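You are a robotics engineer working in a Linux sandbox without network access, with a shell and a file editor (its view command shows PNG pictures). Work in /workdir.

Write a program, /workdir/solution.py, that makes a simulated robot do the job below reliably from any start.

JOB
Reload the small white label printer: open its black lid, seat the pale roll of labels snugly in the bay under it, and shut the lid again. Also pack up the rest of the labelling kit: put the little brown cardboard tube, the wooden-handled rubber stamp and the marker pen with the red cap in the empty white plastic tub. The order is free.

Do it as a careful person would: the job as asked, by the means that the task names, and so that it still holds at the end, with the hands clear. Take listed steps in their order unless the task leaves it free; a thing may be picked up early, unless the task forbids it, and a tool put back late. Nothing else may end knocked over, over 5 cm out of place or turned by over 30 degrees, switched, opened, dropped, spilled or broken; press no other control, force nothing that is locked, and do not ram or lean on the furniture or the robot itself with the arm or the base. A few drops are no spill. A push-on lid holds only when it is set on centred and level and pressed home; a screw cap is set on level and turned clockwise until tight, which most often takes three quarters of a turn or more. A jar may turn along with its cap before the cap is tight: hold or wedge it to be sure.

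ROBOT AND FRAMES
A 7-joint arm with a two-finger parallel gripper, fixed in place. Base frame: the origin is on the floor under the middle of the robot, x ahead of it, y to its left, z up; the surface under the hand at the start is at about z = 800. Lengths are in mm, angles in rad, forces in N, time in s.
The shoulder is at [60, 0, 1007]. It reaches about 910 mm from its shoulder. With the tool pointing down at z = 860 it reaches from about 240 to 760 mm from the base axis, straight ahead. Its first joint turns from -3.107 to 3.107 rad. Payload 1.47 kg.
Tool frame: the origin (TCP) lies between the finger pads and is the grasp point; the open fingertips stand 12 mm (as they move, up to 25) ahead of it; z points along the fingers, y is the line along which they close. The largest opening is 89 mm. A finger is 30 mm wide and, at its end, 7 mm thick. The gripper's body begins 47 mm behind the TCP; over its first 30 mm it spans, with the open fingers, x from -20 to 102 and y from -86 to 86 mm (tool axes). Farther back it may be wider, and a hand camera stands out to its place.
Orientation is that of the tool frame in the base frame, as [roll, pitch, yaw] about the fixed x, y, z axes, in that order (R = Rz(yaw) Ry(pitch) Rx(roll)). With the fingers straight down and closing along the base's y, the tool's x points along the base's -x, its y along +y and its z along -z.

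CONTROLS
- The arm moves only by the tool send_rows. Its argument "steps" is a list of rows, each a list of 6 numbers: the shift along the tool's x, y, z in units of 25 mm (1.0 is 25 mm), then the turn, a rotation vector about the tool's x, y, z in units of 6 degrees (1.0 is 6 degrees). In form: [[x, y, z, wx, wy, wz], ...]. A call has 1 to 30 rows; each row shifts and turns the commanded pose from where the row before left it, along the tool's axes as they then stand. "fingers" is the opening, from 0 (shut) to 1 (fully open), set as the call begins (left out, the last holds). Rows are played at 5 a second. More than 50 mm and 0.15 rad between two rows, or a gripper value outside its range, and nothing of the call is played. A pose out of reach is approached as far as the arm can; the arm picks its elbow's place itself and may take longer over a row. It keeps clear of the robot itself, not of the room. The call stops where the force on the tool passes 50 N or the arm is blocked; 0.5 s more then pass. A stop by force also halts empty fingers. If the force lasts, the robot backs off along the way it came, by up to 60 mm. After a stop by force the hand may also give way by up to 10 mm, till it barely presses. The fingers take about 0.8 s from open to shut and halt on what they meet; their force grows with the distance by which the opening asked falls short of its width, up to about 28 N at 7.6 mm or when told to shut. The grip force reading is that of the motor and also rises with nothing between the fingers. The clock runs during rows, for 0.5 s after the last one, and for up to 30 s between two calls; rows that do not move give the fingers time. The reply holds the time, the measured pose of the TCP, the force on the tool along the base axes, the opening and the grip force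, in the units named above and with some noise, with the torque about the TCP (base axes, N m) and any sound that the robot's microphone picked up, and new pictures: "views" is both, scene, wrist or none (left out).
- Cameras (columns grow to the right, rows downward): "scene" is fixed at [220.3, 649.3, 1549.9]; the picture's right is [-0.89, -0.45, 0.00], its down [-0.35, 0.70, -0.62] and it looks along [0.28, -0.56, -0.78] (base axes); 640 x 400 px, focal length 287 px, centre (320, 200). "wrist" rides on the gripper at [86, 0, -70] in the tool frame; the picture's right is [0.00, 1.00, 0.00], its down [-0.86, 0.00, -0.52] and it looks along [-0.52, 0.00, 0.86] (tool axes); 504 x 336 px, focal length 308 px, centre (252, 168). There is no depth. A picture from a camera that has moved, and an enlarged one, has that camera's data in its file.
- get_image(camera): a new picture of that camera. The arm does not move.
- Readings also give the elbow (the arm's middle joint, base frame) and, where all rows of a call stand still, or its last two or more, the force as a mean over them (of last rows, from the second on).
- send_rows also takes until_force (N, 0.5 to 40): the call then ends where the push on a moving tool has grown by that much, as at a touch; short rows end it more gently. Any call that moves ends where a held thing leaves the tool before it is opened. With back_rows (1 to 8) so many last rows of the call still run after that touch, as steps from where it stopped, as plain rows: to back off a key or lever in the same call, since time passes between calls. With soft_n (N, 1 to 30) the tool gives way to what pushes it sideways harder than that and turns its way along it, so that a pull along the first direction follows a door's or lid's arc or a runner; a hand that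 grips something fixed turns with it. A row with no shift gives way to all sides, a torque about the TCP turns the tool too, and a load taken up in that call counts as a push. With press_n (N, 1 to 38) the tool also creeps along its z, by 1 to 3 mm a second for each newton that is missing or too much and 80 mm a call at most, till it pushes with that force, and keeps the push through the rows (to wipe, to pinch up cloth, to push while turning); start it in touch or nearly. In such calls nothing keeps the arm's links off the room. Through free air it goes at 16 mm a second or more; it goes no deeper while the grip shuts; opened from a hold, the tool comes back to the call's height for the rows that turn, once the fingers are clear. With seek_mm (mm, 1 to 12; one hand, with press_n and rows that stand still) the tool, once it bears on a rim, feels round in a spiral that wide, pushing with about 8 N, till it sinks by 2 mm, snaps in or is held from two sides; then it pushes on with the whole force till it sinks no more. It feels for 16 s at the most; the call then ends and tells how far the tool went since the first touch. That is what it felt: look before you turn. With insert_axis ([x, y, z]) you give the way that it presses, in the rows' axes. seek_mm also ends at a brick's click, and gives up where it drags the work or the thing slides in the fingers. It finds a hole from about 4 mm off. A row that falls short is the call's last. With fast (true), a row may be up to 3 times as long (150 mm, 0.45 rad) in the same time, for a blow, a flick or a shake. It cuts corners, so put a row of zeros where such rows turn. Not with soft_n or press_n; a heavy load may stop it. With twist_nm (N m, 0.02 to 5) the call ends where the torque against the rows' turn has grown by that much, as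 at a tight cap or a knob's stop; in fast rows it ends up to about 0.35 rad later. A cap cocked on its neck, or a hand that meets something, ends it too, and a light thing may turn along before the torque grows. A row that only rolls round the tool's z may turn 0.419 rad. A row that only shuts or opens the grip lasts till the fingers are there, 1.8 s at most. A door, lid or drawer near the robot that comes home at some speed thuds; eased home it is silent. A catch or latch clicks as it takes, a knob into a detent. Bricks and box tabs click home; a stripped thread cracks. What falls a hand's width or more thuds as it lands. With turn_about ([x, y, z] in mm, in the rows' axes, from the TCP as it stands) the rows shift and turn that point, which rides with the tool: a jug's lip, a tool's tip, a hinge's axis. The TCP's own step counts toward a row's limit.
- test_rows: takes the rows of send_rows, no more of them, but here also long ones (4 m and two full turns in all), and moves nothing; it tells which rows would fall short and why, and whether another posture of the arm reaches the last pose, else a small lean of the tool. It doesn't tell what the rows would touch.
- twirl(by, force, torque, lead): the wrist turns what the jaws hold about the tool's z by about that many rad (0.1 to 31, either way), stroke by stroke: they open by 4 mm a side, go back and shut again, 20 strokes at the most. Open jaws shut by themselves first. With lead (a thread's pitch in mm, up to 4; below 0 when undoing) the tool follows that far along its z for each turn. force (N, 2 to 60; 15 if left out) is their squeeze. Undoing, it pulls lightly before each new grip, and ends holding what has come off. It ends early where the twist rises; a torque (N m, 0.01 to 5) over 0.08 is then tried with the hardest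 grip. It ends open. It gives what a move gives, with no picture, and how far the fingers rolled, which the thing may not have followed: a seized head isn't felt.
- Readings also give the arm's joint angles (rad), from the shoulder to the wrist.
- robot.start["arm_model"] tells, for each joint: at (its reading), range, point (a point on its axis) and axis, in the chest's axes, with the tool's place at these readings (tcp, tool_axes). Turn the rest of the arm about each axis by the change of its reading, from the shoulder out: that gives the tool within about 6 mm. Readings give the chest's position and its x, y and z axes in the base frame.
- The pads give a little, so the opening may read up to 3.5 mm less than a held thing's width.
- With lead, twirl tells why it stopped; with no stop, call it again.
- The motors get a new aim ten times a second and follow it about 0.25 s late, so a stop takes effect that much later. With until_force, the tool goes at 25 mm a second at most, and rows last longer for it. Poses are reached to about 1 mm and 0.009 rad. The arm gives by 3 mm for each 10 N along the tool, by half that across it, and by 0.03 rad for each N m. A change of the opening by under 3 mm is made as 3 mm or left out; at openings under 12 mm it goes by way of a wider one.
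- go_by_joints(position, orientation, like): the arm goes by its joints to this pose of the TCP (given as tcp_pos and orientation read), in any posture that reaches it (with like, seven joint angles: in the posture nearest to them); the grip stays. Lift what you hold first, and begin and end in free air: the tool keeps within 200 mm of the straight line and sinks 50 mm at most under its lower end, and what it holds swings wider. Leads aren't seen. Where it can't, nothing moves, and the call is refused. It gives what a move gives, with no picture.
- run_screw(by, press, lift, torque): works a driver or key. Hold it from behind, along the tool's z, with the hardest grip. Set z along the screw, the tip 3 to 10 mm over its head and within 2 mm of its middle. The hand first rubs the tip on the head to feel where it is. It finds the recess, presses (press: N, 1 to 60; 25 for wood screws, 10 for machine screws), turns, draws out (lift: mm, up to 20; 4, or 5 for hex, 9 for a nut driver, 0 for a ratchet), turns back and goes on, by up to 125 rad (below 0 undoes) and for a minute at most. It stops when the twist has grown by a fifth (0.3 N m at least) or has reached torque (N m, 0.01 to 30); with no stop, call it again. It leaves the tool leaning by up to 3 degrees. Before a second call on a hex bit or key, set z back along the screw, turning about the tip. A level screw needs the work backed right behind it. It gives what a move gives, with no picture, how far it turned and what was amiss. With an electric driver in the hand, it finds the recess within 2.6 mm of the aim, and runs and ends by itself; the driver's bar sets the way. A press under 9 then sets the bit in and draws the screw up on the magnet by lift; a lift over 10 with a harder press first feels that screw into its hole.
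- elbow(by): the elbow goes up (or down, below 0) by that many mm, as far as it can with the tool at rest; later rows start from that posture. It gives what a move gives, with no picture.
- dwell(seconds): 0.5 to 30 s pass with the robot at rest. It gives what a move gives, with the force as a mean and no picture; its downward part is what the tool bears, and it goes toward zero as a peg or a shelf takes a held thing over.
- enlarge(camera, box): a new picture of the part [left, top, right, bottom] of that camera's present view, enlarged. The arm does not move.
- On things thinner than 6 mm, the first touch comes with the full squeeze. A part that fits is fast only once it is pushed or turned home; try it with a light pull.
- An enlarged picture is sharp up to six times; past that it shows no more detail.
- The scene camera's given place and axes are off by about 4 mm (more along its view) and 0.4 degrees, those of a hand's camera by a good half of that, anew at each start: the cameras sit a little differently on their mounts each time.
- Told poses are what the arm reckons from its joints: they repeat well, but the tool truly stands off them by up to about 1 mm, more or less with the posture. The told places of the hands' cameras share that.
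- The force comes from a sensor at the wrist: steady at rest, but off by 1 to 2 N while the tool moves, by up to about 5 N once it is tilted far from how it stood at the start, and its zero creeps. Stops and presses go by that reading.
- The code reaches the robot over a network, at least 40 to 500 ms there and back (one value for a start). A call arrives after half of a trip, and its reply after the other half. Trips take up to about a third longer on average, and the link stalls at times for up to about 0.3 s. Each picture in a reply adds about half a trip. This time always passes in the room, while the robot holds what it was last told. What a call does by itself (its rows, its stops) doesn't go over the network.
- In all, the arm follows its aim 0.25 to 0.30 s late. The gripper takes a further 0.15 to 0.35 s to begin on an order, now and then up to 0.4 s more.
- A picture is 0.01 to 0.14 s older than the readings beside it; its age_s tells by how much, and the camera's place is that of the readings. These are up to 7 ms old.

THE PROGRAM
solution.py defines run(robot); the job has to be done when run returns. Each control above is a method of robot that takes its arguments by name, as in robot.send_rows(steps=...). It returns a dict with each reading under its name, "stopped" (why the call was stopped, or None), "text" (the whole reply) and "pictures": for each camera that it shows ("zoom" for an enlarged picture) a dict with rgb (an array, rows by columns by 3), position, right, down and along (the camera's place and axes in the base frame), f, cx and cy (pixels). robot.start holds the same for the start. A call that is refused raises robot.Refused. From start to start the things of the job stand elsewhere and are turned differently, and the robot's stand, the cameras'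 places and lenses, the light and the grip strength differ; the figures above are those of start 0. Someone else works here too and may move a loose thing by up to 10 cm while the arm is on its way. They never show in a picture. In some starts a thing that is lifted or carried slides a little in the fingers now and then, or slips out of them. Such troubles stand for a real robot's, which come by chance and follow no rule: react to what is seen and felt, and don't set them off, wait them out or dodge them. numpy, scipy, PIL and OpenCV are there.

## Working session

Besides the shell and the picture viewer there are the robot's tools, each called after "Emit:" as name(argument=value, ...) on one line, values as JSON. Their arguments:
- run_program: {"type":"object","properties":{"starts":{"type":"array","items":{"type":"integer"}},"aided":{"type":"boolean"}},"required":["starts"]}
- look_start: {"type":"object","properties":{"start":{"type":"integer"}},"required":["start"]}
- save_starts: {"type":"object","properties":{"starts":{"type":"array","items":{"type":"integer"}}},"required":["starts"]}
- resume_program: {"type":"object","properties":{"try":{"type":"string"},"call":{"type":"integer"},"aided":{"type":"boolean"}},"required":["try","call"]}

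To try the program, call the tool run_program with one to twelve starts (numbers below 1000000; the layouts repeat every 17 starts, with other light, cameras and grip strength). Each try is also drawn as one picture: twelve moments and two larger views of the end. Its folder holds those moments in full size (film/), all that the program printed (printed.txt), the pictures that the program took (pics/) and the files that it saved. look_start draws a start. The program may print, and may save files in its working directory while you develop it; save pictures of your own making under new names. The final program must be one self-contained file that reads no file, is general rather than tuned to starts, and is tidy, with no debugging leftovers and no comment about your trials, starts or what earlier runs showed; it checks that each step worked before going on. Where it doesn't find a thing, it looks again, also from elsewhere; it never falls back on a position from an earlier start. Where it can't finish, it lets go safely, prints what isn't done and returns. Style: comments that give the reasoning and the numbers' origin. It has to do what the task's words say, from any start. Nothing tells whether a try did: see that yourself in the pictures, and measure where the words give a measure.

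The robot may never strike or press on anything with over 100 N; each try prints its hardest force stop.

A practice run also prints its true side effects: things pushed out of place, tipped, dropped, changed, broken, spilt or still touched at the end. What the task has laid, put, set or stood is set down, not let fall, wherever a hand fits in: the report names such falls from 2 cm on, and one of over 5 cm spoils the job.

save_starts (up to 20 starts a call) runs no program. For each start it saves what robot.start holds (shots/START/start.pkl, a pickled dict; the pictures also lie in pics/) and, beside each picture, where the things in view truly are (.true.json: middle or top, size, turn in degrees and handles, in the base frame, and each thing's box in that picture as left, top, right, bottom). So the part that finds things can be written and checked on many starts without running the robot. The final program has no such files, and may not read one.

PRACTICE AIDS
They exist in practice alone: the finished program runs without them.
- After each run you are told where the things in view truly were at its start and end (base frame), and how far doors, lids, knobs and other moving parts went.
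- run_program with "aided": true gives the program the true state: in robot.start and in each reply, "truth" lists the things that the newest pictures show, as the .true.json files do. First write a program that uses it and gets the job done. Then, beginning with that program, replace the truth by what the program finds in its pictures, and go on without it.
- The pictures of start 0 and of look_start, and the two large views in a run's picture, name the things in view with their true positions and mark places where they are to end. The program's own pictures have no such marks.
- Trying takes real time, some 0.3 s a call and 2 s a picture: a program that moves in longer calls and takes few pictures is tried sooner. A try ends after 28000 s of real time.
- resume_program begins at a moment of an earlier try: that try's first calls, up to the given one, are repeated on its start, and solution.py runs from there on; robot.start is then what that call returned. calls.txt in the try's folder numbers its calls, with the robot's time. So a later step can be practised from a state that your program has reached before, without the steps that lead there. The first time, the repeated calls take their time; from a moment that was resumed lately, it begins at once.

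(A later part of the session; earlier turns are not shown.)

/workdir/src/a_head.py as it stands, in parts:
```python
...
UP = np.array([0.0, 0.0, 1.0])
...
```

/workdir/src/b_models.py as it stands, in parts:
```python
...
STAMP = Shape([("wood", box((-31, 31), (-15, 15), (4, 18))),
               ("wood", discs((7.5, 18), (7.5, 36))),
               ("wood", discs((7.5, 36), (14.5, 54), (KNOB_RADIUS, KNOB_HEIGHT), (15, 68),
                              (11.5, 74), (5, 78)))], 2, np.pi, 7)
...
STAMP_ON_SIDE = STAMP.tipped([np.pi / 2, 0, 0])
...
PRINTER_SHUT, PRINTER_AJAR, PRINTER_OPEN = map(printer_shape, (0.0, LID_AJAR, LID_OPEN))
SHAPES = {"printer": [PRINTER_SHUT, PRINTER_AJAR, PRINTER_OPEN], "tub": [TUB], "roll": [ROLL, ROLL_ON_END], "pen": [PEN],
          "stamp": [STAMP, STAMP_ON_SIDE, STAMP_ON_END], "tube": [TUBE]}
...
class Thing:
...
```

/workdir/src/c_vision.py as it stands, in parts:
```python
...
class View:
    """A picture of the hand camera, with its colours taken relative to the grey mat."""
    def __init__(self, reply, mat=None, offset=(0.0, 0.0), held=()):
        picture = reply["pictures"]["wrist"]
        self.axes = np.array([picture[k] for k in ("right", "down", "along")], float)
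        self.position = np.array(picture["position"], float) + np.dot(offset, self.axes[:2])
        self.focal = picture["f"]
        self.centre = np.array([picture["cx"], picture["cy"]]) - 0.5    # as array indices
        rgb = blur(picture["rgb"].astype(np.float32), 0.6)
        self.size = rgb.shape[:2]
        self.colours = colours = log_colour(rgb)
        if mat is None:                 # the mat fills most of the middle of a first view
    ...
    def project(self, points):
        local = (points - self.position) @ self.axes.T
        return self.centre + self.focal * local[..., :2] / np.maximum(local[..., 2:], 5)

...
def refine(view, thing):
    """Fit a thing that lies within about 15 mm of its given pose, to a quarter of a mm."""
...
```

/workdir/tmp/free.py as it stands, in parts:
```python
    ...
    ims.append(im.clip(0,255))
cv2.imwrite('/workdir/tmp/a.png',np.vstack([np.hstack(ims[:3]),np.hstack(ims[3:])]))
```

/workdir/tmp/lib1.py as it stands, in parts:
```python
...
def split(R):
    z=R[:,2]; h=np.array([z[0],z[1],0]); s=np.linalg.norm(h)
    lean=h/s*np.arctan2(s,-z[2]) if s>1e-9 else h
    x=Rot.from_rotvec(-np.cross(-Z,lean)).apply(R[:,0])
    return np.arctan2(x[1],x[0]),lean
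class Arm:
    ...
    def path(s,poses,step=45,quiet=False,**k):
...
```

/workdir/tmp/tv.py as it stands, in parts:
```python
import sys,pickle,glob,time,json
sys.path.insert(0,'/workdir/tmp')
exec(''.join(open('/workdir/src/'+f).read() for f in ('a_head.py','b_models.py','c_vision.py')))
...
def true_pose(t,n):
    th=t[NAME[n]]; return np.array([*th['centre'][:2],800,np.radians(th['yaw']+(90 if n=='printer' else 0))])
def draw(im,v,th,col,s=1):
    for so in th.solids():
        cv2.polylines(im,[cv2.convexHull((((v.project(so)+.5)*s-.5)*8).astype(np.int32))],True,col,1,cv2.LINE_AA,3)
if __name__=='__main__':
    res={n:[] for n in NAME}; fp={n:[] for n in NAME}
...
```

```bash
cd /workdir && ls runs/013_start20 | head -20 && sed -n 1,135p runs/013_start20/log.txt | cut -c1-190
```

```text
calls.txt
film
film.png
log.txt
looks.pkl
pics
printed.txt
solution.py
t0.0 tcp[ 455.6   81.5 1174. ] h180 l[0. 0.] F[0.0, 0.0, 0.0] w88.8 g0.0 q[ 1.9 -0.7 -1.   1.6 -0.6  1.9 -2.4] 
t5.9 tcp[ 362.6  220.1 1155.3] h-0 l[31.  0.] F[-0.4, -0.4, 0.4] w88.8 g0.0 q[ 1.  -0.6 -0.1  2.2 -0.5  1.2  1. ] 
t6.8 tcp[ 362.7  220.1 1155.3] h0 l[31.  0.] F[-0.5, -0.4, 0.3] w88.8 g0.1 q[ 1.  -0.6 -0.1  2.2 -0.5  1.2  1. ] 
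LOOK 0 mat [ 4.9   0.03 -0.05] 
t9.3 tcp[ 362.7  440.2 1155.7] h0 l[31.  0.] F[0.1, -0.5, 0.6] w88.8 g0.0 q[ 1.   0.   0.2  1.6 -0.5  1.3  1.3] 
t10.2 tcp[ 362.8  440.1 1155.5] h0 l[31.  0.] F[-0.3, -0.2, 0.4] w88.8 g0.0 q[ 1.   0.   0.2  1.6 -0.5  1.3  1.3] 
LOOK 1 mat [ 4.95  0.03 -0.05] 
t13.1 tcp[ 612.7  329.5 1155.8] h0 l[31.  0.] F[0.0, -0.1, 0.1] w88.8 g0.0 q[ 0.7  0.2 -0.1  1.4 -0.3  1.1  0.7] 
t14.0 tcp[ 612.3  329.8 1155.6] h0 l[31.  0.] F[0.2, -0.1, 0.3] w88.8 g0.0 q[ 0.7  0.2 -0.1  1.4 -0.3  1.1  0.7] 
LOOK 2 mat [ 4.94  0.03 -0.05] 
t17.7 tcp[ 641.7  -18.3 1155.2] h0 l[31.  0.] F[0.3, -0.4, 0.3] w88.8 g0.1 q[ 0.4 -0.1 -0.4  1.8 -0.   0.9 -0. ] 
t19.4 tcp[ 642.7  -19.4 1155.2] h0 l[31.  0.] F[-0.2, -0.3, 0.0] w88.8 g0.1 q[ 0.4 -0.  -0.4  1.8 -0.   0.9 -0. ] 
LOOK 3 mat [ 4.86  0.03 -0.05] 
t22.2 tcp[ 3.6180e+02 -3.0000e-01  1.1554e+03] h-0 l[31. -0.] F[-0.4, -0.3, 0.3] w88.8 g0.1 q[ 0.3 -1.  -0.1  2.4 -0.2  1.2  0.2] 
t23.1 tcp[ 3.6210e+02 -2.0000e-01  1.1558e+03] h-0 l[31. -0.] F[0.0, -0.3, 0.4] w88.8 g0.2 q[ 0.3 -1.  -0.2  2.4 -0.2  1.2  0.2] 
LOOK 4 mat [ 4.88  0.03 -0.05] 
   FIT printer [0] 0.88 seen 1.00 [ 4.231e+02 -6.400e+00  8.000e+02 -1.000e-01] err 1.1 0.6 -0.5
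   FIT tub [0] 0.97 seen 1.00 [635.2 -67.2 800.    2.9] err 1.2 0.8 0.1
   FIT roll [0] 0.97 seen 1.00 [590.7 214.7 800.    2.2] err -0.3 0.7 0.3
   FIT pen [0] 0.93 seen 0.97 [5.794e+02 3.392e+02 8.000e+02 3.000e-01] err -0.6 2.2 0.2
   FIT stamp [0] 0.92 seen 1.00 [390.1 328.2 800.    1.2] err 1.1 -0.8 0.5
   FIT tube [0] 0.93 seen 1.00 [483.9 123.4 800.    1.7] err 0.9 1.4 -0.2
t37.0 tcp[423.  -42.9 995.6] h90 l[-0. 31.] F[-0.1, 0.0, 0.3] w88.8 g0.1 q[ 1.1 -0.9 -1.2  2.3 -0.3  1.3 -1.4] 
t37.9 tcp[422.8 -42.8 995.7] h90 l[ 0. 31.] F[-0.1, 0.1, 0.3] w88.8 g0.0 q[ 1.1 -0.9 -1.2  2.3 -0.3  1.3 -1.4] 
LOOK 5 mat [ 4.82  0.03 -0.05] 
   FIT printer [0] 0.83 seen 1.00 [ 4.236e+02 -7.000e+00  8.000e+02 -1.000e-01] err 1.6 0.0 -0.4
t44.3 tcp[423.4  30.7 996.1] h-90 l[ -0. -31.] F[-0.2, -0.4, 0.4] w88.8 g0.1 q[ 0.4 -0.2 -0.   2.3 -0.5  1.4  2.1] 
t45.2 tcp[423.4  30.7 996. ] h-90 l[ -0. -31.] F[-0.3, -0.3, 0.4] w88.8 g0.1 q[ 0.4 -0.2 -0.   2.3 -0.5  1.4  2.1] 
LOOK 6 mat [ 4.96  0.03 -0.05] 
   FIT printer [0] 0.81 seen 1.00 [ 4.234e+02 -7.200e+00  8.000e+02 -1.000e-01] err 1.4 -0.2 -0.8
t50.5 tcp[574.3 338.1 938.5] h17 l[12.  3.] F[-0.3, -0.2, 0.6] w39.2 g0.0 q[ 0.6  0.4  0.1  1.7 -0.1  0.9  0.4] 
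t51.5 tcp[574.2 337.8 938.7] h17 l[12.  3.] F[-0.2, -0.3, 0.6] w39.2 g0.0 q[ 0.6  0.4  0.1  1.7 -0.1  0.9  0.4] 
LOOK 7 mat [ 4.96  0.03 -0.05] 
   FIT pen [0] 0.86 seen 1.00 [5.799e+02 3.379e+02 8.000e+02 3.000e-01] err -0.1 0.9 -0.1
   FIT roll [0] 0.91 seen 1.00 [591.2 217.1 800.    2.2] err 0.2 3.1 0.3
t53.0 tcp[575.4 336.5 869.2] h17 l[11.  4.] F[-0.4, 0.1, 0.3] w39.2 g0.0 q[ 0.5  0.5  0.1  1.8 -0.1  0.7  0.4] 
t54.0 tcp[575.6 336.6 869.7] h17 l[11.  4.] F[-0.7, 0.2, 0.2] w39.2 g0.2 q[ 0.5  0.5  0.1  1.8 -0.1  0.7  0.4] 
LOOK 8 mat [ 4.93  0.04 -0.05] 
   FIT pen [0] 0.83 seen 1.00 [5.811e+02 3.383e+02 8.000e+02 3.000e-01] err 1.1 1.3 0.6
   FIT roll [0] 0.73 seen 0.49 [592.7 215.7 800.    2. ] err 1.7 1.7 -5.6
t56.6 tcp[577.  337.7 829.5] h17 l[11.  4.] F[0.0, -0.5, 0.7] w39.2 g0.0 q[ 0.6  0.5  0.   1.8 -0.1  0.6  0.4] 
t58.9 tcp[577.2 337.4 829.4] h17 l[11.  3.] F[-0.2, 0.0, 0.5] w16.8 g21.2 q[ 0.6  0.5  0.   1.8 -0.1  0.6  0.4] 
t60.2 tcp[576.2 336.7 910.3] h18 l[11.  3.] F[0.2, -0.4, 0.6] w16.8 g20.6 q[ 0.5  0.4  0.1  1.7 -0.1  0.8  0.4] 
t63.9 tcp[626.6 -79.8 946.6] h-15 l[  8. -15.] F[-0.3, -0.7, 0.6] w16.8 g20.7 q[ 0.2  0.3 -0.2  1.9 -0.2  0.9  0.3] 
t64.8 tcp[626.9 -79.  946.9] h-15 l[  8. -15.] F[-0.3, -0.4, 0.6] w16.8 g20.7 q[ 0.2  0.3 -0.2  1.9 -0.2  0.9  0.3] 
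LOOK 9 mat [ 4.82  0.03 -0.06] in hand [-1.7  1.2 20.7]
   FIT tub [0] 0.94 seen 0.73 [631.1 -68.7 800.    2.9] err -2.9 -0.7 0.2
t66.1 tcp[623.1 -80.9 903.8] h-15 l[  8. -15.] F[0.2, 0.3, 0.5] w16.8 g20.4 q[ 0.2  0.3 -0.3  1.9 -0.2  0.8  0.3] 
t69.0 tcp[623.1 -79.8 851.4] h-15 l[  8. -15.] F[0.1, -0.3, 0.5] w16.8 g21.1 q[ 0.2  0.4 -0.3  2.  -0.3  0.7  0.4] 
t71.6 tcp[623.2 -81.  833.8] h-15 l[  8. -15.] F[-0.2, -0.4, 0.1] w16.8 g21.0 q[ 0.2  0.4 -0.3  2.  -0.3  0.6  0.4] 
t72.5 tcp[622.3 -80.9 834.9] h-15 l[  8. -15.] F[0.0, -0.6, 0.1] w16.8 g20.5 q[ 0.2  0.4 -0.3  2.  -0.3  0.6  0.4] 
t74.7 tcp[622.3 -80.9 834.9] h-15 l[  8. -15.] F[0.0, -0.6, 0.2] w26.9 g0.2 q[ 0.2  0.4 -0.3  2.  -0.3  0.6  0.4] 
t76.2 tcp[622.7 -80.9 944.8] h-15 l[  8. -15.] F[-0.1, -0.5, 0.6] w26.9 g0.2 q[ 0.2  0.2 -0.2  1.9 -0.2  0.9  0.3] 
t77.2 tcp[622.7 -81.1 944.3] h-15 l[  8. -15.] F[0.0, -0.6, 0.5] w26.9 g0.0 q[ 0.2  0.2 -0.2  1.9 -0.2  0.9  0.3] 
LOOK 10 mat [ 4.79  0.03 -0.06] 
t81.0 tcp[483.6 123.9 933.9] h5 l[-0.  0.] F[-0.4, -0.5, 0.3] w79.2 g0.1 q[ 0.3 -0.1 -0.   2.2 -0.   1.   0.2] 
t81.9 tcp[483.9 123.6 933.8] h5 l[-0.  0.] F[-0.5, -0.8, 0.3] w79.2 g0.1 q[ 0.3 -0.1 -0.   2.2 -0.   1.   0.2] 
LOOK 11 mat [ 4.89  0.03 -0.05] 
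   FIT tube [0] 0.92 seen 1.00 [482.8 122.4 800.    1.7] err -0.2 0.4 -0.2
   FIT printer [0] 0.61 seen 0.59 [ 4.205e+02 -5.300e+00  8.000e+02 -1.000e-01] err -1.5 1.7 -0.1
t83.7 tcp[482.1 121.9 863.5] h5 l[-0.  0.] F[-0.3, -0.3, 0.2] w79.2 g0.0 q[ 0.3  0.  -0.   2.3  0.   0.8  0.2] 
t84.7 tcp[482.2 121.9 863.8] h5 l[-0.  0.] F[-0.3, -0.4, 0.1] w79.2 g0.2 q[ 0.3  0.  -0.   2.3  0.   0.8  0.2] 
LOOK 12 mat [ 4.94  0.04 -0.05] 
   FIT tube [0] 0.88 seen 0.91 [549.2  80.3 800.    2.2] err -1.8 1.3 0.5
t86.4 tcp[482.6 122.  970.1] h5 l[0. 0.] F[0.1, -0.6, 0.0] w79.2 g0.1 q[ 0.3 -0.1 -0.   2.1 -0.   1.1  0.2] 
t91.0 tcp[552.7  82.3 935.7] h37 l[-10.  -7.] F[-0.3, -0.4, 0.5] w69.2 g0.0 q[ 0.3  0.3 -0.1  1.8 -0.1  1.3 -0.4] 
t92.0 tcp[552.5  82.4 935.9] h36 l[-10.  -7.] F[-0.3, -0.6, 0.6] w69.2 g0.1 q[ 0.3  0.3 -0.1  1.8 -0.1  1.3 -0.4] 
LOOK 13 mat [ 4.81  0.03 -0.05] 
   FIT tube [0] 0.92 seen 1.00 [550.1  78.5 800.    2.2] err -0.9 -0.5 0.5
   FIT printer [2] 0.63 seen 0.74 [ 4.192e+02 -9.000e+00  8.000e+02 -1.000e-01] err -2.8 -2.0 -1.6
t94.4 tcp[553.8  81.2 866.3] h36 l[-10.  -7.] F[0.1, 0.1, 0.2] w69.2 g0.0 q[ 0.3  0.4 -0.1  1.9 -0.1  1.1 -0.4] 
t95.4 tcp[553.7  81.4 866.6] h36 l[-10.  -7.] F[0.1, 0.3, 0.0] w69.2 g0.1 q[ 0.3  0.4 -0.1  1.9 -0.1  1.1 -0.4] 
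LOOK 14 mat [ 4.82  0.04 -0.05] 
   FIT tube [0] 0.88 seen 1.00 [550.4  78.5 800.    2.2] err -0.6 -0.5 0.5
t97.9 tcp[553.5  81.7 825.2] h36 l[-10.  -7.] F[0.1, -0.2, 0.4] w69.2 g0.2 q[ 0.3  0.4 -0.1  1.9 -0.1  1.  -0.4] 
t100.1 tcp[553.7  81.5 825.6] h36 l[-10.  -7.] F[0.0, -0.2, 0.3] w56.3 g15.6 q[ 0.3  0.4 -0.1  1.9 -0.1  1.  -0.4] 
t101.4 tcp[553.6  80.8 906.3] h37 l[-9. -7.] F[0.3, 0.0, 0.4] w56.3 g16.1 q[ 0.3  0.3 -0.1  1.8 -0.1  1.2 -0.4] 
t103.7 tcp[636.9 -48.3 942.5] h74 l[ -3. -12.] F[-0.1, -0.1, 0.1] w56.3 g16.2 q[ 0.1  0.4 -0.1  1.5 -0.2  1.2 -1.2] 
t104.7 tcp[636.7 -48.1 942.3] h74 l[ -3. -12.] F[0.0, 0.0, 0.3] w56.3 g15.9 q[ 0.1  0.4 -0.1  1.5 -0.2  1.2 -1.2] 
LOOK 15 mat [ 4.68  0.02 -0.06] in hand [ 1.1  0.1 19.5]
   FIT tub [0] 0.79 seen 0.74 [633.4 -70.3 800.    2.9] err -0.6 -3.3 0.2
t106.6 tcp[640.  -48.  899.5] h74 l[ -3. -12.] F[0.0, -0.1, 0.2] w56.3 g16.1 q[ 0.1  0.5 -0.1  1.6 -0.2  1.1 -1.2] 
t110.3 tcp[639.5 -50.  843.6] h74 l[ -3. -12.] F[-0.1, -0.2, 0.4] w56.3 g15.9 q[ 0.1  0.5 -0.1  1.7 -0.2  1.  -1.2] 
t113.1 tcp[639.3 -49.4 829.6] h74 l[ -3. -12.] F[0.0, -0.4, 0.7] w56.3 g16.0 q[ 0.1  0.6 -0.1  1.7 -0.2  1.  -1.2] stopped in row 8: the force on the tool changed by as much as was asked; th
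t114.0 tcp[639.3 -49.3 830.6] h74 l[ -3. -12.] F[0.0, 0.1, 0.3] w56.3 g16.4 q[ 0.1  0.6 -0.1  1.7 -0.2  1.  -1.2] 
t116.2 tcp[639.4 -49.3 830.7] h74 l[ -3. -12.] F[-0.2, 0.0, 0.4] w66.4 g0.1 q[ 0.1  0.6 -0.1  1.7 -0.2  1.  -1.2] 
t117.5 tcp[639.1 -49.2 940.7] h74 l[ -3. -12.] F[-0.1, -0.2, -0.4] w66.4 g0.1 q[ 0.1  0.4 -0.1  1.5 -0.2  1.2 -1.3] 
t118.5 tcp[639.1 -49.3 940.6] h74 l[ -3. -12.] F[0.0, -0.1, -0.1] w66.4 g0.1 q[ 0.1  0.4 -0.1  1.5 -0.2  1.2 -1.3] 
LOOK 16 mat [ 4.67  0.02 -0.06] 
t122.9 tcp[390.7 330.  982.5] h8 l[-0. -0.] F[0.1, -0.6, 0.1] w53.5 g0.0 q[ 0.5 -0.   0.3  2.   0.   1.2  0.6] 
t123.9 tcp[391.  329.7 982.6] h8 l[-0. -0.] F[0.0, -0.5, 0.1] w53.5 g0.0 q[ 0.5 -0.   0.3  2.   0.   1.2  0.6] 
LOOK 17 mat [ 4.96  0.03 -0.05] 
   FIT stamp [0] 0.87 seen 1.00 [388.2 329.  800.    1.2] err -0.8 0.0 -0.9
t125.2 tcp[388.8 329.1 913.5] h7 l[0. 0.] F[0.3, -0.3, 0.4] w53.5 g0.2 q[ 0.5  0.   0.3  2.2 -0.   0.9  0.7] 
t126.2 tcp[388.5 328.7 913.3] h7 l[0. 0.] F[0.1, -0.3, 0.3] w53.5 g0.0 q[ 0.5  0.   0.3  2.2 -0.   0.9  0.7] 
LOOK 18 mat [ 4.91  0.03 -0.05] 
   FIT stamp [0] 0.69 seen 1.00 [389.2 329.  800.    1.2] err 0.2 0.0 -0.7
t129.5 tcp[389.8 329.2 872.3] h8 l[0. 0.] F[-0.3, -0.2, 0.5] w53.5 g0.0 q[ 0.5  0.1  0.3  2.2 -0.   0.8  0.7] 
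t131.8 tcp[389.7 329.1 872.2] h8 l[0. 0.] F[-0.2, -0.3, 0.4] w31.1 g16.4 q[ 0.5  0.1  0.3  2.2 -0.   0.8  0.7] 
t133.0 tcp[388.8 328.7 952.3] h7 l[-0. -0.] F[0.6, -0.5, -0.3] w31.1 g16.2 q[ 0.5  0.   0.3  2.1 -0.   1.1  0.7] 
t135.7 tcp[573.2  69.6 977. ] h-46 l[-0.  0.] F[0.1, -0.4, 0.1] w23.5 g0.1 q[ 0.2  0.2 -0.   1.8  0.   1.2  0.9] stopped in row 9: the held thing left the tool; the commanded pose is now the
t139.5 tcp[ 565.5   69.3 1155.6] h0 l[31.  0.] F[0.2, -0.4, 0.1] w88.5 g0.1 q[ 0.2 -0.3 -0.   2.  -0.1  0.9  0.2] 
t140.4 tcp[ 565.6   69.4 1155.4] h0 l[31. -0.] F[0.1, -0.4, -0.1] w88.5 g0.0 q[ 0.2 -0.3 -0.   2.  -0.1  0.9  0.2] 
LOOK 19 mat [ 4.87  0.03 -0.05] 
   FIT stamp [2] 0.48 seen 1.00 [506.3  73.  800.    4.4] err 6.3 1.0 77.9
t142.8 tcp[ 643.2  -19.8 1156.3] h0 l[31.  0.] F[-0.2, -0.4, 0.0] w88.5 g0.0 q[ 0.2 -0.  -0.2  1.8  0.   0.9 -0. ] 
t143.8 tcp[ 642.7  -19.2 1156.1] h0 l[31. -0.] F[-0.3, 0.1, 0.1] w88.5 g0.0 q[ 0.2 -0.  -0.2  1.8  0.   0.9 -0. ] 
LOOK 20 mat [ 4.9   0.03 -0.05] 
   FIT stamp [1] 0.53 seen 1.00 [504.   71.5 800.    6.2] err 4.0 -0.5 -179.3
t149.0 tcp[ 416.8  187.5 1155.6] h-86 l[  2. -31.] F[0.1, -0.6, 0.2] w88.5 g0.0 q[ 0.4  0.   0.4  1.5 -0.4  1.9  2.2] 
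t150.0 tcp[ 417.1  187.1 1155.4] h-86 l[  2. -31.] F[0.1, -0.6, 0.5] w88.5 g0.1 q[ 0.4  0.   0.4  1.5 -0.4  1.9  2.2] 
LOOK 21 mat [ 4.95  0.03 -0.05] 
   FIT stamp [1] 0.48 seen 1.00 [ 5.006e+02  7.200e+01  8.000e+02 -1.000e-01] err 0.6 -0.0 -179.8
t154.2 tcp[ 703.4  148.9 1155.2] h-0 l[31. -0.] F[-0.1, 0.1, 0.3] w88.5 g0.1 q[ 0.1  0.3  0.2  1.4 -0.3  1.   0.4] 
t155.2 tcp[ 703.1  149.  1155.7] h-0 l[32.  0.] F[-0.2, -0.3, 0.3] w88.5 g0.0 q[ 0.1  0.3  0.2  1.4 -0.3  1.   0.4] 
LOOK 22 mat [ 4.9   0.03 -0.05] 
   FIT stamp [2] 0.49 seen 0.56 [509.7  71.6 800.    4.3] err 9.7 -0.4 74.4
t159.7 tcp[ 3.6230e+02 -2.0000e-01  1.1576e+03] h0 l[31. -0.] F[-0.5, -0.2, 0.1] w88.5 g0.1 q[ 0.  -1.  -0.   2.4 -0.   1.2  0. ] 
t160.6 tcp[3.6210e+02 4.0000e-01 1.1577e+03] h0 l[31. -0.] F[-0.5, -0.2, 0.2] w88.5 g0.0 q[ 0.  -1.  -0.   2.4 -0.   1.2  0. ] 
LOOK 23 mat [ 4.91  0.03 -0.05] 
   FIT stamp [2] 0.53 seen 0.89 [498.   64.4 800.    4.6] err -2.0 -7.6 89.1
t163.8 tcp[ 363.5  219.7 1155.9] h0 l[31. -0.] F[0.1, -0.5, 0.1] w88.5 g0.2 q[ 0.  -0.8  0.5  2.2  0.1  1.1  0.5] 
t164.8 tcp[ 363.4  219.2 1156. ] h0 l[31. -0.] F[0.2, -0.4, 0.0] w88.5 g0.0 q[ 0.  -0.8  0.5  2.2  0.1  1.1  0.5] 
LOOK 24 mat [ 4.88  0.03 -0.05] 
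   FIT stamp [1] 0.50 seen 1.00 [ 5.002e+02  7.370e+01  8.000e+02 -1.000e-01] err 0.2 1.7 -180.0
t167.9 tcp[ 612.9  329.6 1155.4] h-0 l[31. -0.] F[0.4, -0.5, -0.2] w88.5 g0.1 q[-0.1  0.4  0.9  1.3 -0.7  1.2  0.9] 
t168.8 tcp[ 612.8  329.8 1155.5] h-0 l[31. -0.] F[-0.2, -0.5, -0.1] w88.5 g0.1 q[-0.1  0.4  0.9  1.3 -0.7  1.2  0.9] 
LOOK 25 mat [ 4.96  0.03 -0.05] 
   FIT stamp [2] 0.34 seen 0.70 [872.  197.9 800.    4.4] err 372.0 125.9 80.4
t174.0 tcp[ 416.8  263.  1155.8] h86 l[ 2. 31.] F[0.6, -0.2, -0.2] w88.5 g0.1 q[-0.3 -0.4  0.5  2.   0.7  1.4 -1.4] 
t175.0 tcp[ 417.   263.  1155.7] h86 l[ 2. 31.] F[0.6, -0.2, 0.1] w88.5 g0.1 q[-0.3 -0.4  0.5  2.   0.7  1.4 -1.4] 
LOOK 26 mat [ 5.01  0.03 -0.05] 
   FIT stamp [1] 0.40 seen 0.81 [ 4.996e+02  7.310e+01  8.000e+02 -1.000e-01] err -0.4 1.1 -179.1
t181.5 tcp[ 418.4 -163.  1155.6] h-86 l[  2. -31.] F[0.2, 0.0, -0.1] w88.5 g0.0 q[-1.4 -0.8  0.8  2.1  0.1  1.3  0.9] 
t182.5 tcp[ 418.3 -162.8 1155.8] h-86 l[  2. -31.] F[0.1, -0.2, 0.0] w88.5 g0.0 q[-1.4 -0.8  0.8  2.1  0.1  1.3  0.9] 
```

View /workdir/runs/013_start20/film.png

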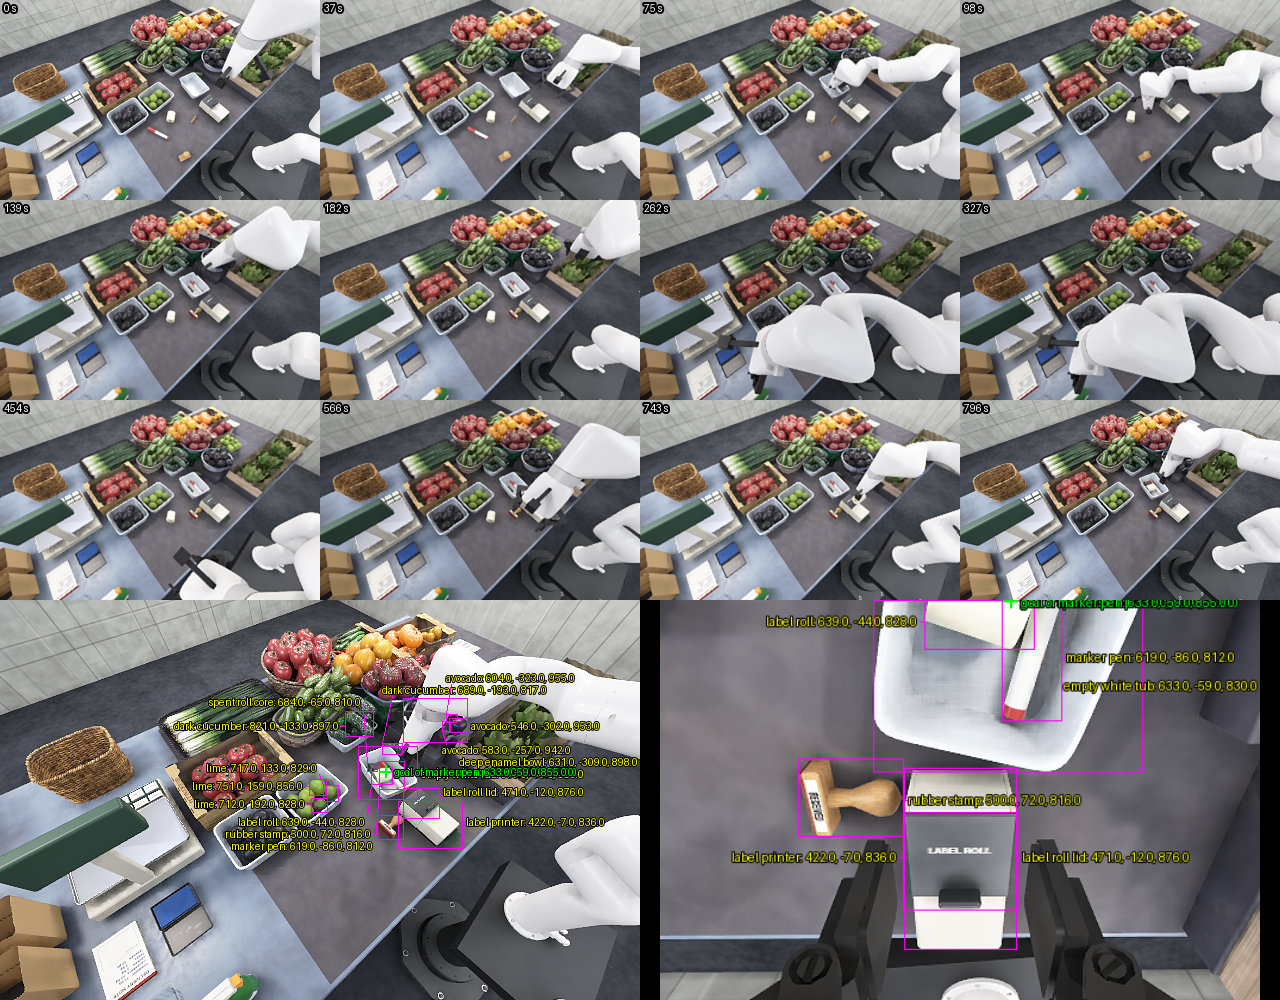

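```bash
cd /workdir && cat > tmp/lk.py <<'E'
import sys,pickle,glob
sys.path.insert(0,'/workdir/tmp')
from tv import *
def load(run):
    return pickle.load(open(glob.glob(f'/workdir/runs/{run}*/looks.pkl')[0],'rb'))
def view(e): return View(e['reply'],e['mat'],e['offset'],e['held'])
def things(e): return {n:Thing(SHAPES[n][v[0]],np.array(v[1:])) for n,v in e['things'].items()}
if __name__=='__main__':
    L=load(sys.argv[1]); idx=[int(x) for x in sys.argv[2].split(',')]; over=len(sys.argv)<4 or sys.argv[3]!='n'
    ims=[]
    for i in idx:
        e=L[i]; im=e['reply']['pictures']['wrist']['rgb'][...,::-1].copy(); v=view(e)
        if over:
            for th in things(L[min(i+1,len(L)-1)]).values(): draw(im,v,th,(0,0,255))
        cv2.putText(im,str(i),(5,20),0,.7,(0,255,255),2); ims.append(im)
    while len(ims)%3: ims.append(ims[0]*0)
    cv2.imwrite('/workdir/tmp/a.png',np.vstack([np.hstack(ims[i:i+3]) for i in range(0,len(ims),3)]))
E
grep -n "LOOK" runs/013_start20/log.txt | tail -3; tail -75 runs/013_start20/log.txt | cut -c1-170; cd tmp; python lk.py 013 5,9,10,11,13,15,16,18,19,20,21,24 n
```

```text
598:LOOK 141 mat [ 4.88  0.03 -0.05] in hand [ 0.7 -0.5 39.2]
604:LOOK 142 mat [ 4.89  0.03 -0.05] in hand [ 0.2  0.  39.5]
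607:LOOK 143 mat [ 4.77  0.03 -0.05] in hand [ 0.8 -0.3 39.1]
LOOK 127 mat [ 4.95  0.03 -0.05] 
   FIT roll [0] 0.97 seen 1.00 [590.6 213.4 800.    2.1] err -0.4 -0.6 -0.5
t731.0 tcp[590.4 213.7 898.9] h32 l[-0. -0.] F[0.3, -0.8, -0.3] w79.2 g0.1 q[-2.2 -0.5  2.5  1.7  0.3  1.1 -0.4] 
t731.9 tcp[590.3 213.8 898. ] h32 l[-0. -0.] F[-0.2, -0.4, 0.4] w79.2 g0.1 q[-2.2 -0.5  2.5  1.7  0.3  1.1 -0.4] 
LOOK 128 mat [ 4.83  0.03 -0.05] 
   FIT roll [0] 0.92 seen 1.00 [591.2 213.  800.    2.1] err 0.2 -1.0 -0.4
t735.2 tcp[591.8 212.3 859. ] h33 l[-0. -0.] F[0.3, -0.6, 0.3] w79.2 g0.1 q[-2.3 -0.5  2.5  1.7  0.4  1.  -0.4] 
t738.3 tcp[591.1 212.7 858.7] h33 l[0. 0.] F[0.4, -0.5, 0.5] w56.8 g21.2 q[-2.2 -0.5  2.5  1.7  0.4  1.  -0.4] 
t739.6 tcp[591.3 213.3 938.4] h33 l[ 0. -0.] F[0.3, -0.7, -0.4] w56.8 g21.5 q[-2.2 -0.4  2.5  1.6  0.3  1.2 -0.4] 
t742.6 tcp[443.8 -12.8 983.6] h-8 l[0. 0.] F[0.0, -0.6, -0.5] w56.8 g21.5 q[-2.3  0.4  2.4  2.3 -0.3  1.2  0.4] 
t743.6 tcp[444.1 -11.9 983.8] h-8 l[-0.  0.] F[0.4, -0.6, -0.5] w56.8 g21.5 q[-2.3  0.4  2.4  2.3 -0.3  1.2  0.4] 
LOOK 129 mat [ 4.87  0.03 -0.05] in hand [-0.   0.2 41.8]
   FIT printer [0] 0.83 seen 0.45 [ 4.202e+02 -6.400e+00  8.000e+02 -1.000e-01] err -1.8 0.6 1.1
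t745.6 tcp[ 433.6   -8.4 1018.1] h-6 l[18. -2.] F[-0.1, -0.6, -0.8] w56.8 g16.6 q[-2.5  0.7  2.6  2.5 -0.5  1.   0.5] 
t746.5 tcp[ 433.8   -8.4 1018.1] h-6 l[18. -2.] F[0.1, -0.5, -0.6] w56.8 g16.3 q[-2.5  0.7  2.6  2.5 -0.5  1.   0.5] 
LOOK 130 mat [ 4.87  0.03 -0.05] in hand [ 0.4 -0.7 41.3]
t747.8 tcp[435.6  -7.9 956.2] h-6 l[18. -2.] F[1.5, -1.0, 4.9] w56.8 g16.7 q[-2.5  0.7  2.5  2.6 -0.6  0.8  0.6] 
t748.8 tcp[435.5  -7.9 956.2] h-6 l[18. -2.] F[1.3, -0.8, 4.7] w56.8 g16.7 q[-2.5  0.7  2.5  2.6 -0.6  0.8  0.6] 
LOOK 131 mat [ 4.82  0.03 -0.05] in hand [ 0.8 -0.5 40.5]
   FIT printer [0] 0.69 seen 0.54 [ 4.11e+02 -6.10e+00  8.00e+02 -1.00e-01] err -11.0 0.9 0.1
t750.5 tcp[436.1  -7.7 956.3] h-6 l[18. -2.] F[1.0, -0.4, 1.2] w56.8 g16.1 q[-2.5  0.7  2.5  2.6 -0.6  0.8  0.6] stopped in row 1: the force on the tool changed by as muc
t751.4 tcp[435.3  -7.9 970.1] h-6 l[18. -2.] F[0.1, -0.3, -0.6] w56.8 g16.6 q[-2.5  0.7  2.5  2.6 -0.6  0.9  0.6] 
t753.0 tcp[ 426.    -8.6 1018.1] h-7 l[18. -2.] F[0.6, -1.2, -0.6] w56.8 g16.0 q[-2.5  0.8  2.6  2.5 -0.5  1.   0.5] 
t754.0 tcp[ 425.9   -8.4 1018.5] h-7 l[18. -2.] F[0.6, -0.9, -0.4] w56.8 g16.3 q[-2.5  0.8  2.6  2.5 -0.5  1.   0.5] 
LOOK 132 mat [ 4.88  0.03 -0.05] in hand [ 0.7 -0.9 40.7]
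t755.4 tcp[425.5  -7.9 955.9] h-7 l[18. -2.] F[-0.5, 0.9, 4.9] w56.8 g16.7 q[-2.5  0.7  2.5  2.7 -0.6  0.8  0.6] 
t756.4 tcp[425.5  -7.9 955.9] h-7 l[18. -2.] F[-0.3, 0.6, 5.0] w56.8 g16.9 q[-2.5  0.7  2.5  2.7 -0.6  0.8  0.6] 
LOOK 133 mat [ 4.86  0.03 -0.05] in hand [ 0.8 -0.4 40.2]
   FIT printer [1] 0.61 seen 0.60 [ 4.221e+02 -7.300e+00  8.000e+02 -1.000e-01] err 0.1 -0.3 -0.2
t757.8 tcp[425.3  -7.6 966.8] h-7 l[18. -2.] F[0.2, -0.4, -0.3] w56.8 g16.8 q[-2.5  0.7  2.5  2.6 -0.6  0.9  0.6] 
t759.8 tcp[ 559.5  -24.2 1008.3] h-7 l[-0. -0.] F[0.4, -0.4, -0.5] w56.8 g26.6 q[-2.2 -0.1  2.1  1.8  0.1  1.2 -0. ] 
t760.8 tcp[ 559.5  -24.3 1008. ] h-7 l[-0. -0.] F[0.6, -0.5, -0.4] w56.8 g26.7 q[-2.2 -0.1  2.1  1.8  0.1  1.2 -0. ] 
LOOK 134 mat [ 4.88  0.03 -0.06] in hand [ 0.7 -0.4 40. ]
   FIT printer [0] 0.72 seen 0.43 [ 4.206e+02 -6.200e+00  8.000e+02 -1.000e-01] err -1.4 0.8 -0.3
   FIT tub [0] 0.86 seen 0.43 [632.8 -67.4 800.    2.9] err -1.2 -0.4 0.1
t763.5 tcp[ 434.4   -8.7 1017.9] h-7 l[18. -2.] F[0.2, -0.6, -0.5] w56.8 g16.4 q[-2.4  0.7  2.6  2.5 -0.6  1.   0.6] 
t764.5 tcp[ 434.8   -8.9 1018. ] h-7 l[18. -2.] F[0.3, -0.5, -0.5] w56.8 g16.5 q[-2.4  0.7  2.5  2.5 -0.6  1.   0.6] 
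LOOK 135 mat [ 4.93  0.03 -0.05] in hand [ 0.9 -0.6 40.2]
t765.8 tcp[435.2  -7.5 955.7] h-7 l[18. -2.] F[-0.2, 0.3, 4.0] w56.8 g16.4 q[-2.4  0.7  2.5  2.6 -0.6  0.8  0.6] 
t766.7 tcp[435.2  -7.5 955.7] h-7 l[18. -2.] F[-0.4, 0.1, 4.5] w56.8 g17.6 q[-2.4  0.7  2.5  2.6 -0.6  0.8  0.6] 
LOOK 136 mat [ 4.91  0.03 -0.05] in hand [ 0.3 -0.1 39.8]
   FIT printer [0] 0.68 seen 0.53 [ 4.112e+02 -6.300e+00  8.000e+02 -1.000e-01] err -10.8 0.7 0.1
t768.4 tcp[434.7  -7.5 955.6] h-7 l[19. -2.] F[-0.1, -0.5, 1.2] w56.8 g16.3 q[-2.4  0.7  2.5  2.6 -0.7  0.8  0.6] stopped in row 1: the force on the tool changed by as mu
t769.3 tcp[434.9  -8.3 969.7] h-7 l[18. -2.] F[-0.1, -0.7, -0.8] w56.8 g16.7 q[-2.4  0.7  2.5  2.6 -0.6  0.9  0.6] 
t770.9 tcp[ 425.6   -6.7 1019. ] h-7 l[18. -2.] F[0.2, -0.7, -0.4] w56.8 g16.5 q[-2.4  0.8  2.6  2.5 -0.6  1.1  0.6] 
t771.9 tcp[ 425.6   -6.9 1018.5] h-7 l[18. -2.] F[-0.1, -0.6, -0.4] w56.8 g16.4 q[-2.4  0.8  2.6  2.5 -0.6  1.1  0.6] 
LOOK 137 mat [ 4.87  0.03 -0.05] in hand [ 0.2 -0.6 39.5]
t773.3 tcp[425.9  -8.4 955.4] h-7 l[18. -2.] F[-1.9, -0.8, 5.1] w56.8 g16.4 q[-2.4  0.7  2.5  2.7 -0.7  0.9  0.6] 
t774.3 tcp[426.2  -8.4 955.4] h-7 l[18. -2.] F[-0.8, -0.7, 4.6] w56.8 g17.5 q[-2.4  0.7  2.5  2.7 -0.7  0.9  0.6] 
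LOOK 138 mat [ 4.85  0.03 -0.05] in hand [ 0.6 -0.  39.6]
   FIT printer [1] 0.70 seen 0.58 [ 4.228e+02 -7.400e+00  8.000e+02 -1.000e-01] err 0.8 -0.4 0.0
t775.6 tcp[425.4  -8.6 967.9] h-7 l[18. -2.] F[0.3, -0.3, -0.6] w56.8 g16.5 q[-2.4  0.7  2.5  2.6 -0.6  0.9  0.6] 
t777.9 tcp[ 560.1  -23.6 1009. ] h-7 l[ 0. -0.] F[0.6, -0.5, -0.3] w56.8 g26.7 q[-2.1 -0.2  2.   1.8  0.2  1.2 -0. ] 
t778.9 tcp[ 559.9  -23.5 1008.6] h-7 l[ 0. -0.] F[0.6, -0.5, -0.4] w56.8 g26.0 q[-2.1 -0.2  2.   1.8  0.1  1.2 -0. ] 
LOOK 139 mat [ 4.81  0.03 -0.06] in hand [ 0.8 -0.7 39.6]
   FIT printer [0] 0.74 seen 0.41 [ 4.204e+02 -6.300e+00  8.000e+02 -1.000e-01] err -1.6 0.7 0.7
   FIT tub [0] 0.86 seen 0.43 [633.4 -68.  800.    2.8] err -0.6 -1.0 -1.3
t781.6 tcp[ 433.9   -8.4 1018.4] h-6 l[18. -2.] F[-0.2, -0.7, -0.5] w56.8 g16.6 q[-2.4  0.8  2.5  2.5 -0.6  1.1  0.6] 
t782.5 tcp[ 434.3   -8.5 1018.6] h-6 l[18. -2.] F[-0.2, -0.7, -0.3] w56.8 g16.2 q[-2.4  0.8  2.5  2.5 -0.6  1.1  0.6] 
LOOK 140 mat [ 4.95  0.03 -0.05] in hand [ 0.5  0.1 39.7]
t783.9 tcp[435.2  -7.1 955.1] h-6 l[18. -2.] F[0.0, -0.3, 3.2] w56.8 g17.3 q[-2.4  0.7  2.4  2.6 -0.7  0.9  0.6] 
t784.8 tcp[435.2  -7.1 955.1] h-6 l[18. -2.] F[0.1, -0.3, 3.2] w56.8 g16.5 q[-2.4  0.7  2.4  2.6 -0.7  0.9  0.6] 
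LOOK 141 mat [ 4.88  0.03 -0.05] in hand [ 0.7 -0.5 39.2]
   FIT printer [0] 0.69 seen 0.53 [ 4.116e+02 -6.100e+00  8.000e+02 -1.000e-01] err -10.4 0.9 0.3
t786.4 tcp[434.9  -7.3 955.1] h-6 l[18. -2.] F[-0.1, -1.1, 1.2] w56.8 g16.9 q[-2.4  0.7  2.4  2.6 -0.7  0.9  0.6] stopped in row 1: the force on the tool changed by as mu
t787.4 tcp[434.9  -7.7 969.8] h-6 l[18. -2.] F[-0.1, -0.8, -0.3] w56.8 g16.3 q[-2.4  0.7  2.4  2.6 -0.7  0.9  0.6] 
t789.0 tcp[ 425.7   -7.4 1018.8] h-7 l[18. -2.] F[0.2, -0.7, -0.6] w56.8 g16.4 q[-2.4  0.8  2.5  2.5 -0.6  1.1  0.6] 
t789.9 tcp[ 425.7   -7.5 1018.5] h-7 l[18. -2.] F[0.2, -0.6, -0.7] w56.8 g16.4 q[-2.4  0.8  2.5  2.5 -0.6  1.1  0.6] 
LOOK 142 mat [ 4.89  0.03 -0.05] in hand [ 0.2  0.  39.5]
t791.2 tcp[427.1  -7.7 954.9] h-7 l[18. -2.] F[-0.9, -0.8, 3.9] w56.8 g16.6 q[-2.4  0.7  2.4  2.7 -0.7  0.9  0.6] 
t792.2 tcp[427.   -7.7 954.9] h-7 l[18. -2.] F[-0.4, -0.7, 3.5] w56.8 g16.8 q[-2.4  0.7  2.4  2.7 -0.7  0.9  0.6] 
LOOK 143 mat [ 4.77  0.03 -0.05] in hand [ 0.8 -0.3 39.1]
   FIT printer [1] 0.75 seen 0.50 [ 4.232e+02 -6.400e+00  8.000e+02 -1.000e-01] err 1.2 0.6 0.6
t793.3 tcp[426.4  -7.6 967.7] h-7 l[18. -2.] F[0.4, -0.7, -0.5] w56.8 g16.3 q[-2.4  0.8  2.5  2.6 -0.7  0.9  0.6] 
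t795.5 tcp[ 560.7  -23.  1009.8] h-7 l[ 0. -0.] F[0.6, -0.7, 0.8] w46.5 g0.0 q[-2.1 -0.2  2.   1.8  0.2  1.2 -0.1] stopped in row 6: the held thing left the tool; the com
```

View /workdir/tmp/a.png

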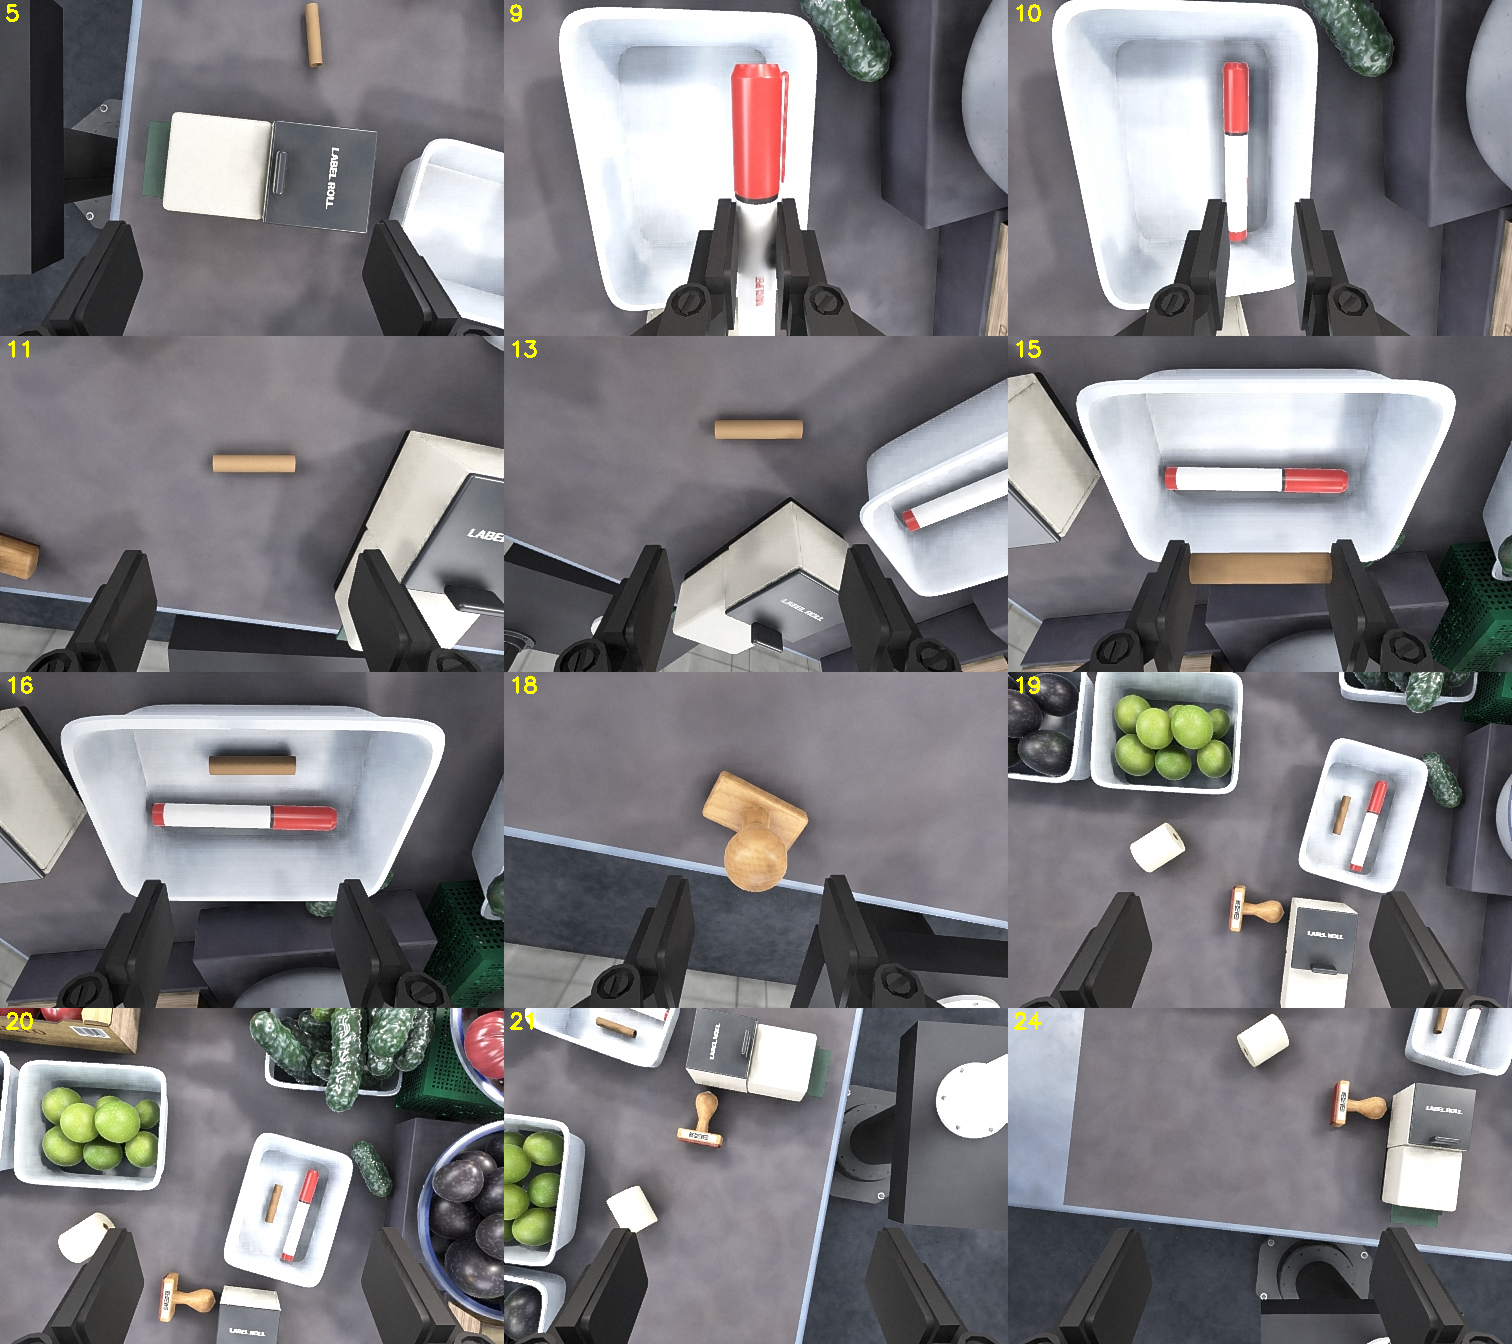

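```bash
cd /workdir/tmp && cat > ov2.py <<'E'
from lk import *
L=load('013'); ims=[]
for i,sh in [(19,STAMP_ON_SIDE),(21,STAMP_ON_SIDE),(134,STAMP_ON_SIDE),(17,STAMP),(18,STAMP),(13,None)]:
    e=L[i]; v=view(e); t=e['truth']; S=6 if i in(19,21) else 3
    if sh is None: tp=true_pose(t,'printer'); sh=PRINTER_SHUT; S=2
    else: tp=true_pose(t,'stamp')
    if sh is STAMP_ON_SIDE: tp[3]+=np.pi
    print(t['rubber stamp'])
    im=cv2.resize(e['reply']['pictures']['wrist']['rgb'][...,::-1],None,fx=S,fy=S,interpolation=cv2.INTER_CUBIC).copy()
    th=refine(v,Thing(sh,tp)); print(th.score,th.pose-tp)
    draw(im,v,Thing(sh,tp),(0,0,255),S)
    c=(v.project(tp[:3]+UP*20)*S).astype(int); im=cv2.copyMakeBorder(im,400,400,400,400,0)
    ims.append(im[c[1]+150:c[1]+650,c[0]+150:c[0]+650])
cv2.imwrite('/workdir/tmp/a.png',np.vstack([np.hstack(ims[:3]),np.hstack(ims[3:])]))
E
python ov2.py; grep -n -i "left the tool" -A3 ../runs/013_start20/calls.txt | head; tail -3 ../runs/013_start20/calls.txt | cut -c1-300
```

```text
{'name': 'rubber stamp', 'centre': [500.0, 72.0, 816.0], 'size': [62.0, 32.0, 78.0], 'yaw': 174.0, 'tilt': 89, 'foot_top_z': [799.0, 832.0], 'handles': [[498.0, 50.0, 816.0]]}
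0.43653235 [2.45034573 0.41175531 0.         0.02462626]
{'name': 'rubber stamp', 'centre': [500.0, 72.0, 816.0], 'size': [62.0, 32.0, 78.0], 'yaw': 174.0, 'tilt': 89, 'foot_top_z': [799.0, 832.0], 'handles': [[498.0, 50.0, 816.0]]}
0.47868156 [0.44677927 0.         0.         0.00195732]
{'name': 'rubber stamp', 'centre': [500.0, 72.0, 816.0], 'size': [62.0, 32.0, 78.0], 'yaw': 174.0, 'tilt': 89, 'foot_top_z': [799.0, 832.0], 'handles': [[498.0, 50.0, 816.0]]}
0.60943455 [ 0.         -1.76979906  0.         -0.0059715 ]
{'name': 'rubber stamp', 'centre': [389.0, 329.0, 839.0], 'size': [62.0, 32.0, 78.0], 'yaw': -112.0, 'tilt': 0, 'foot_top_z': [800.0, 878.0], 'handles': [[389.0, 329.0, 861.0]]}
0.86834204 [-0.72640958  0.          0.         -0.01245105]
{'name': 'rubber stamp', 'centre': [389.0, 329.0, 839.0], 'size': [62.0, 32.0, 78.0], 'yaw': -112.0, 'tilt': 0, 'foot_top_z': [800.0, 878.0], 'handles': [[389.0, 329.0, 861.0]]}
0.69521725 [ 0.19376448  0.          0.         -0.00836987]
{'name': 'rubber stamp', 'centre': [389.0, 329.0, 839.0], 'size': [62.0, 32.0, 78.0], 'yaw': -112.0, 'tilt': 0, 'foot_top_z': [800.0, 878.0], 'handles': [[389.0, 329.0, 861.0]]}
0.4878721 [-1.10955488 -0.22144512  0.         -0.00377788]
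320 792.2 s send_rows
321 793.3 s send_rows
322 795.5 s send_rows
```

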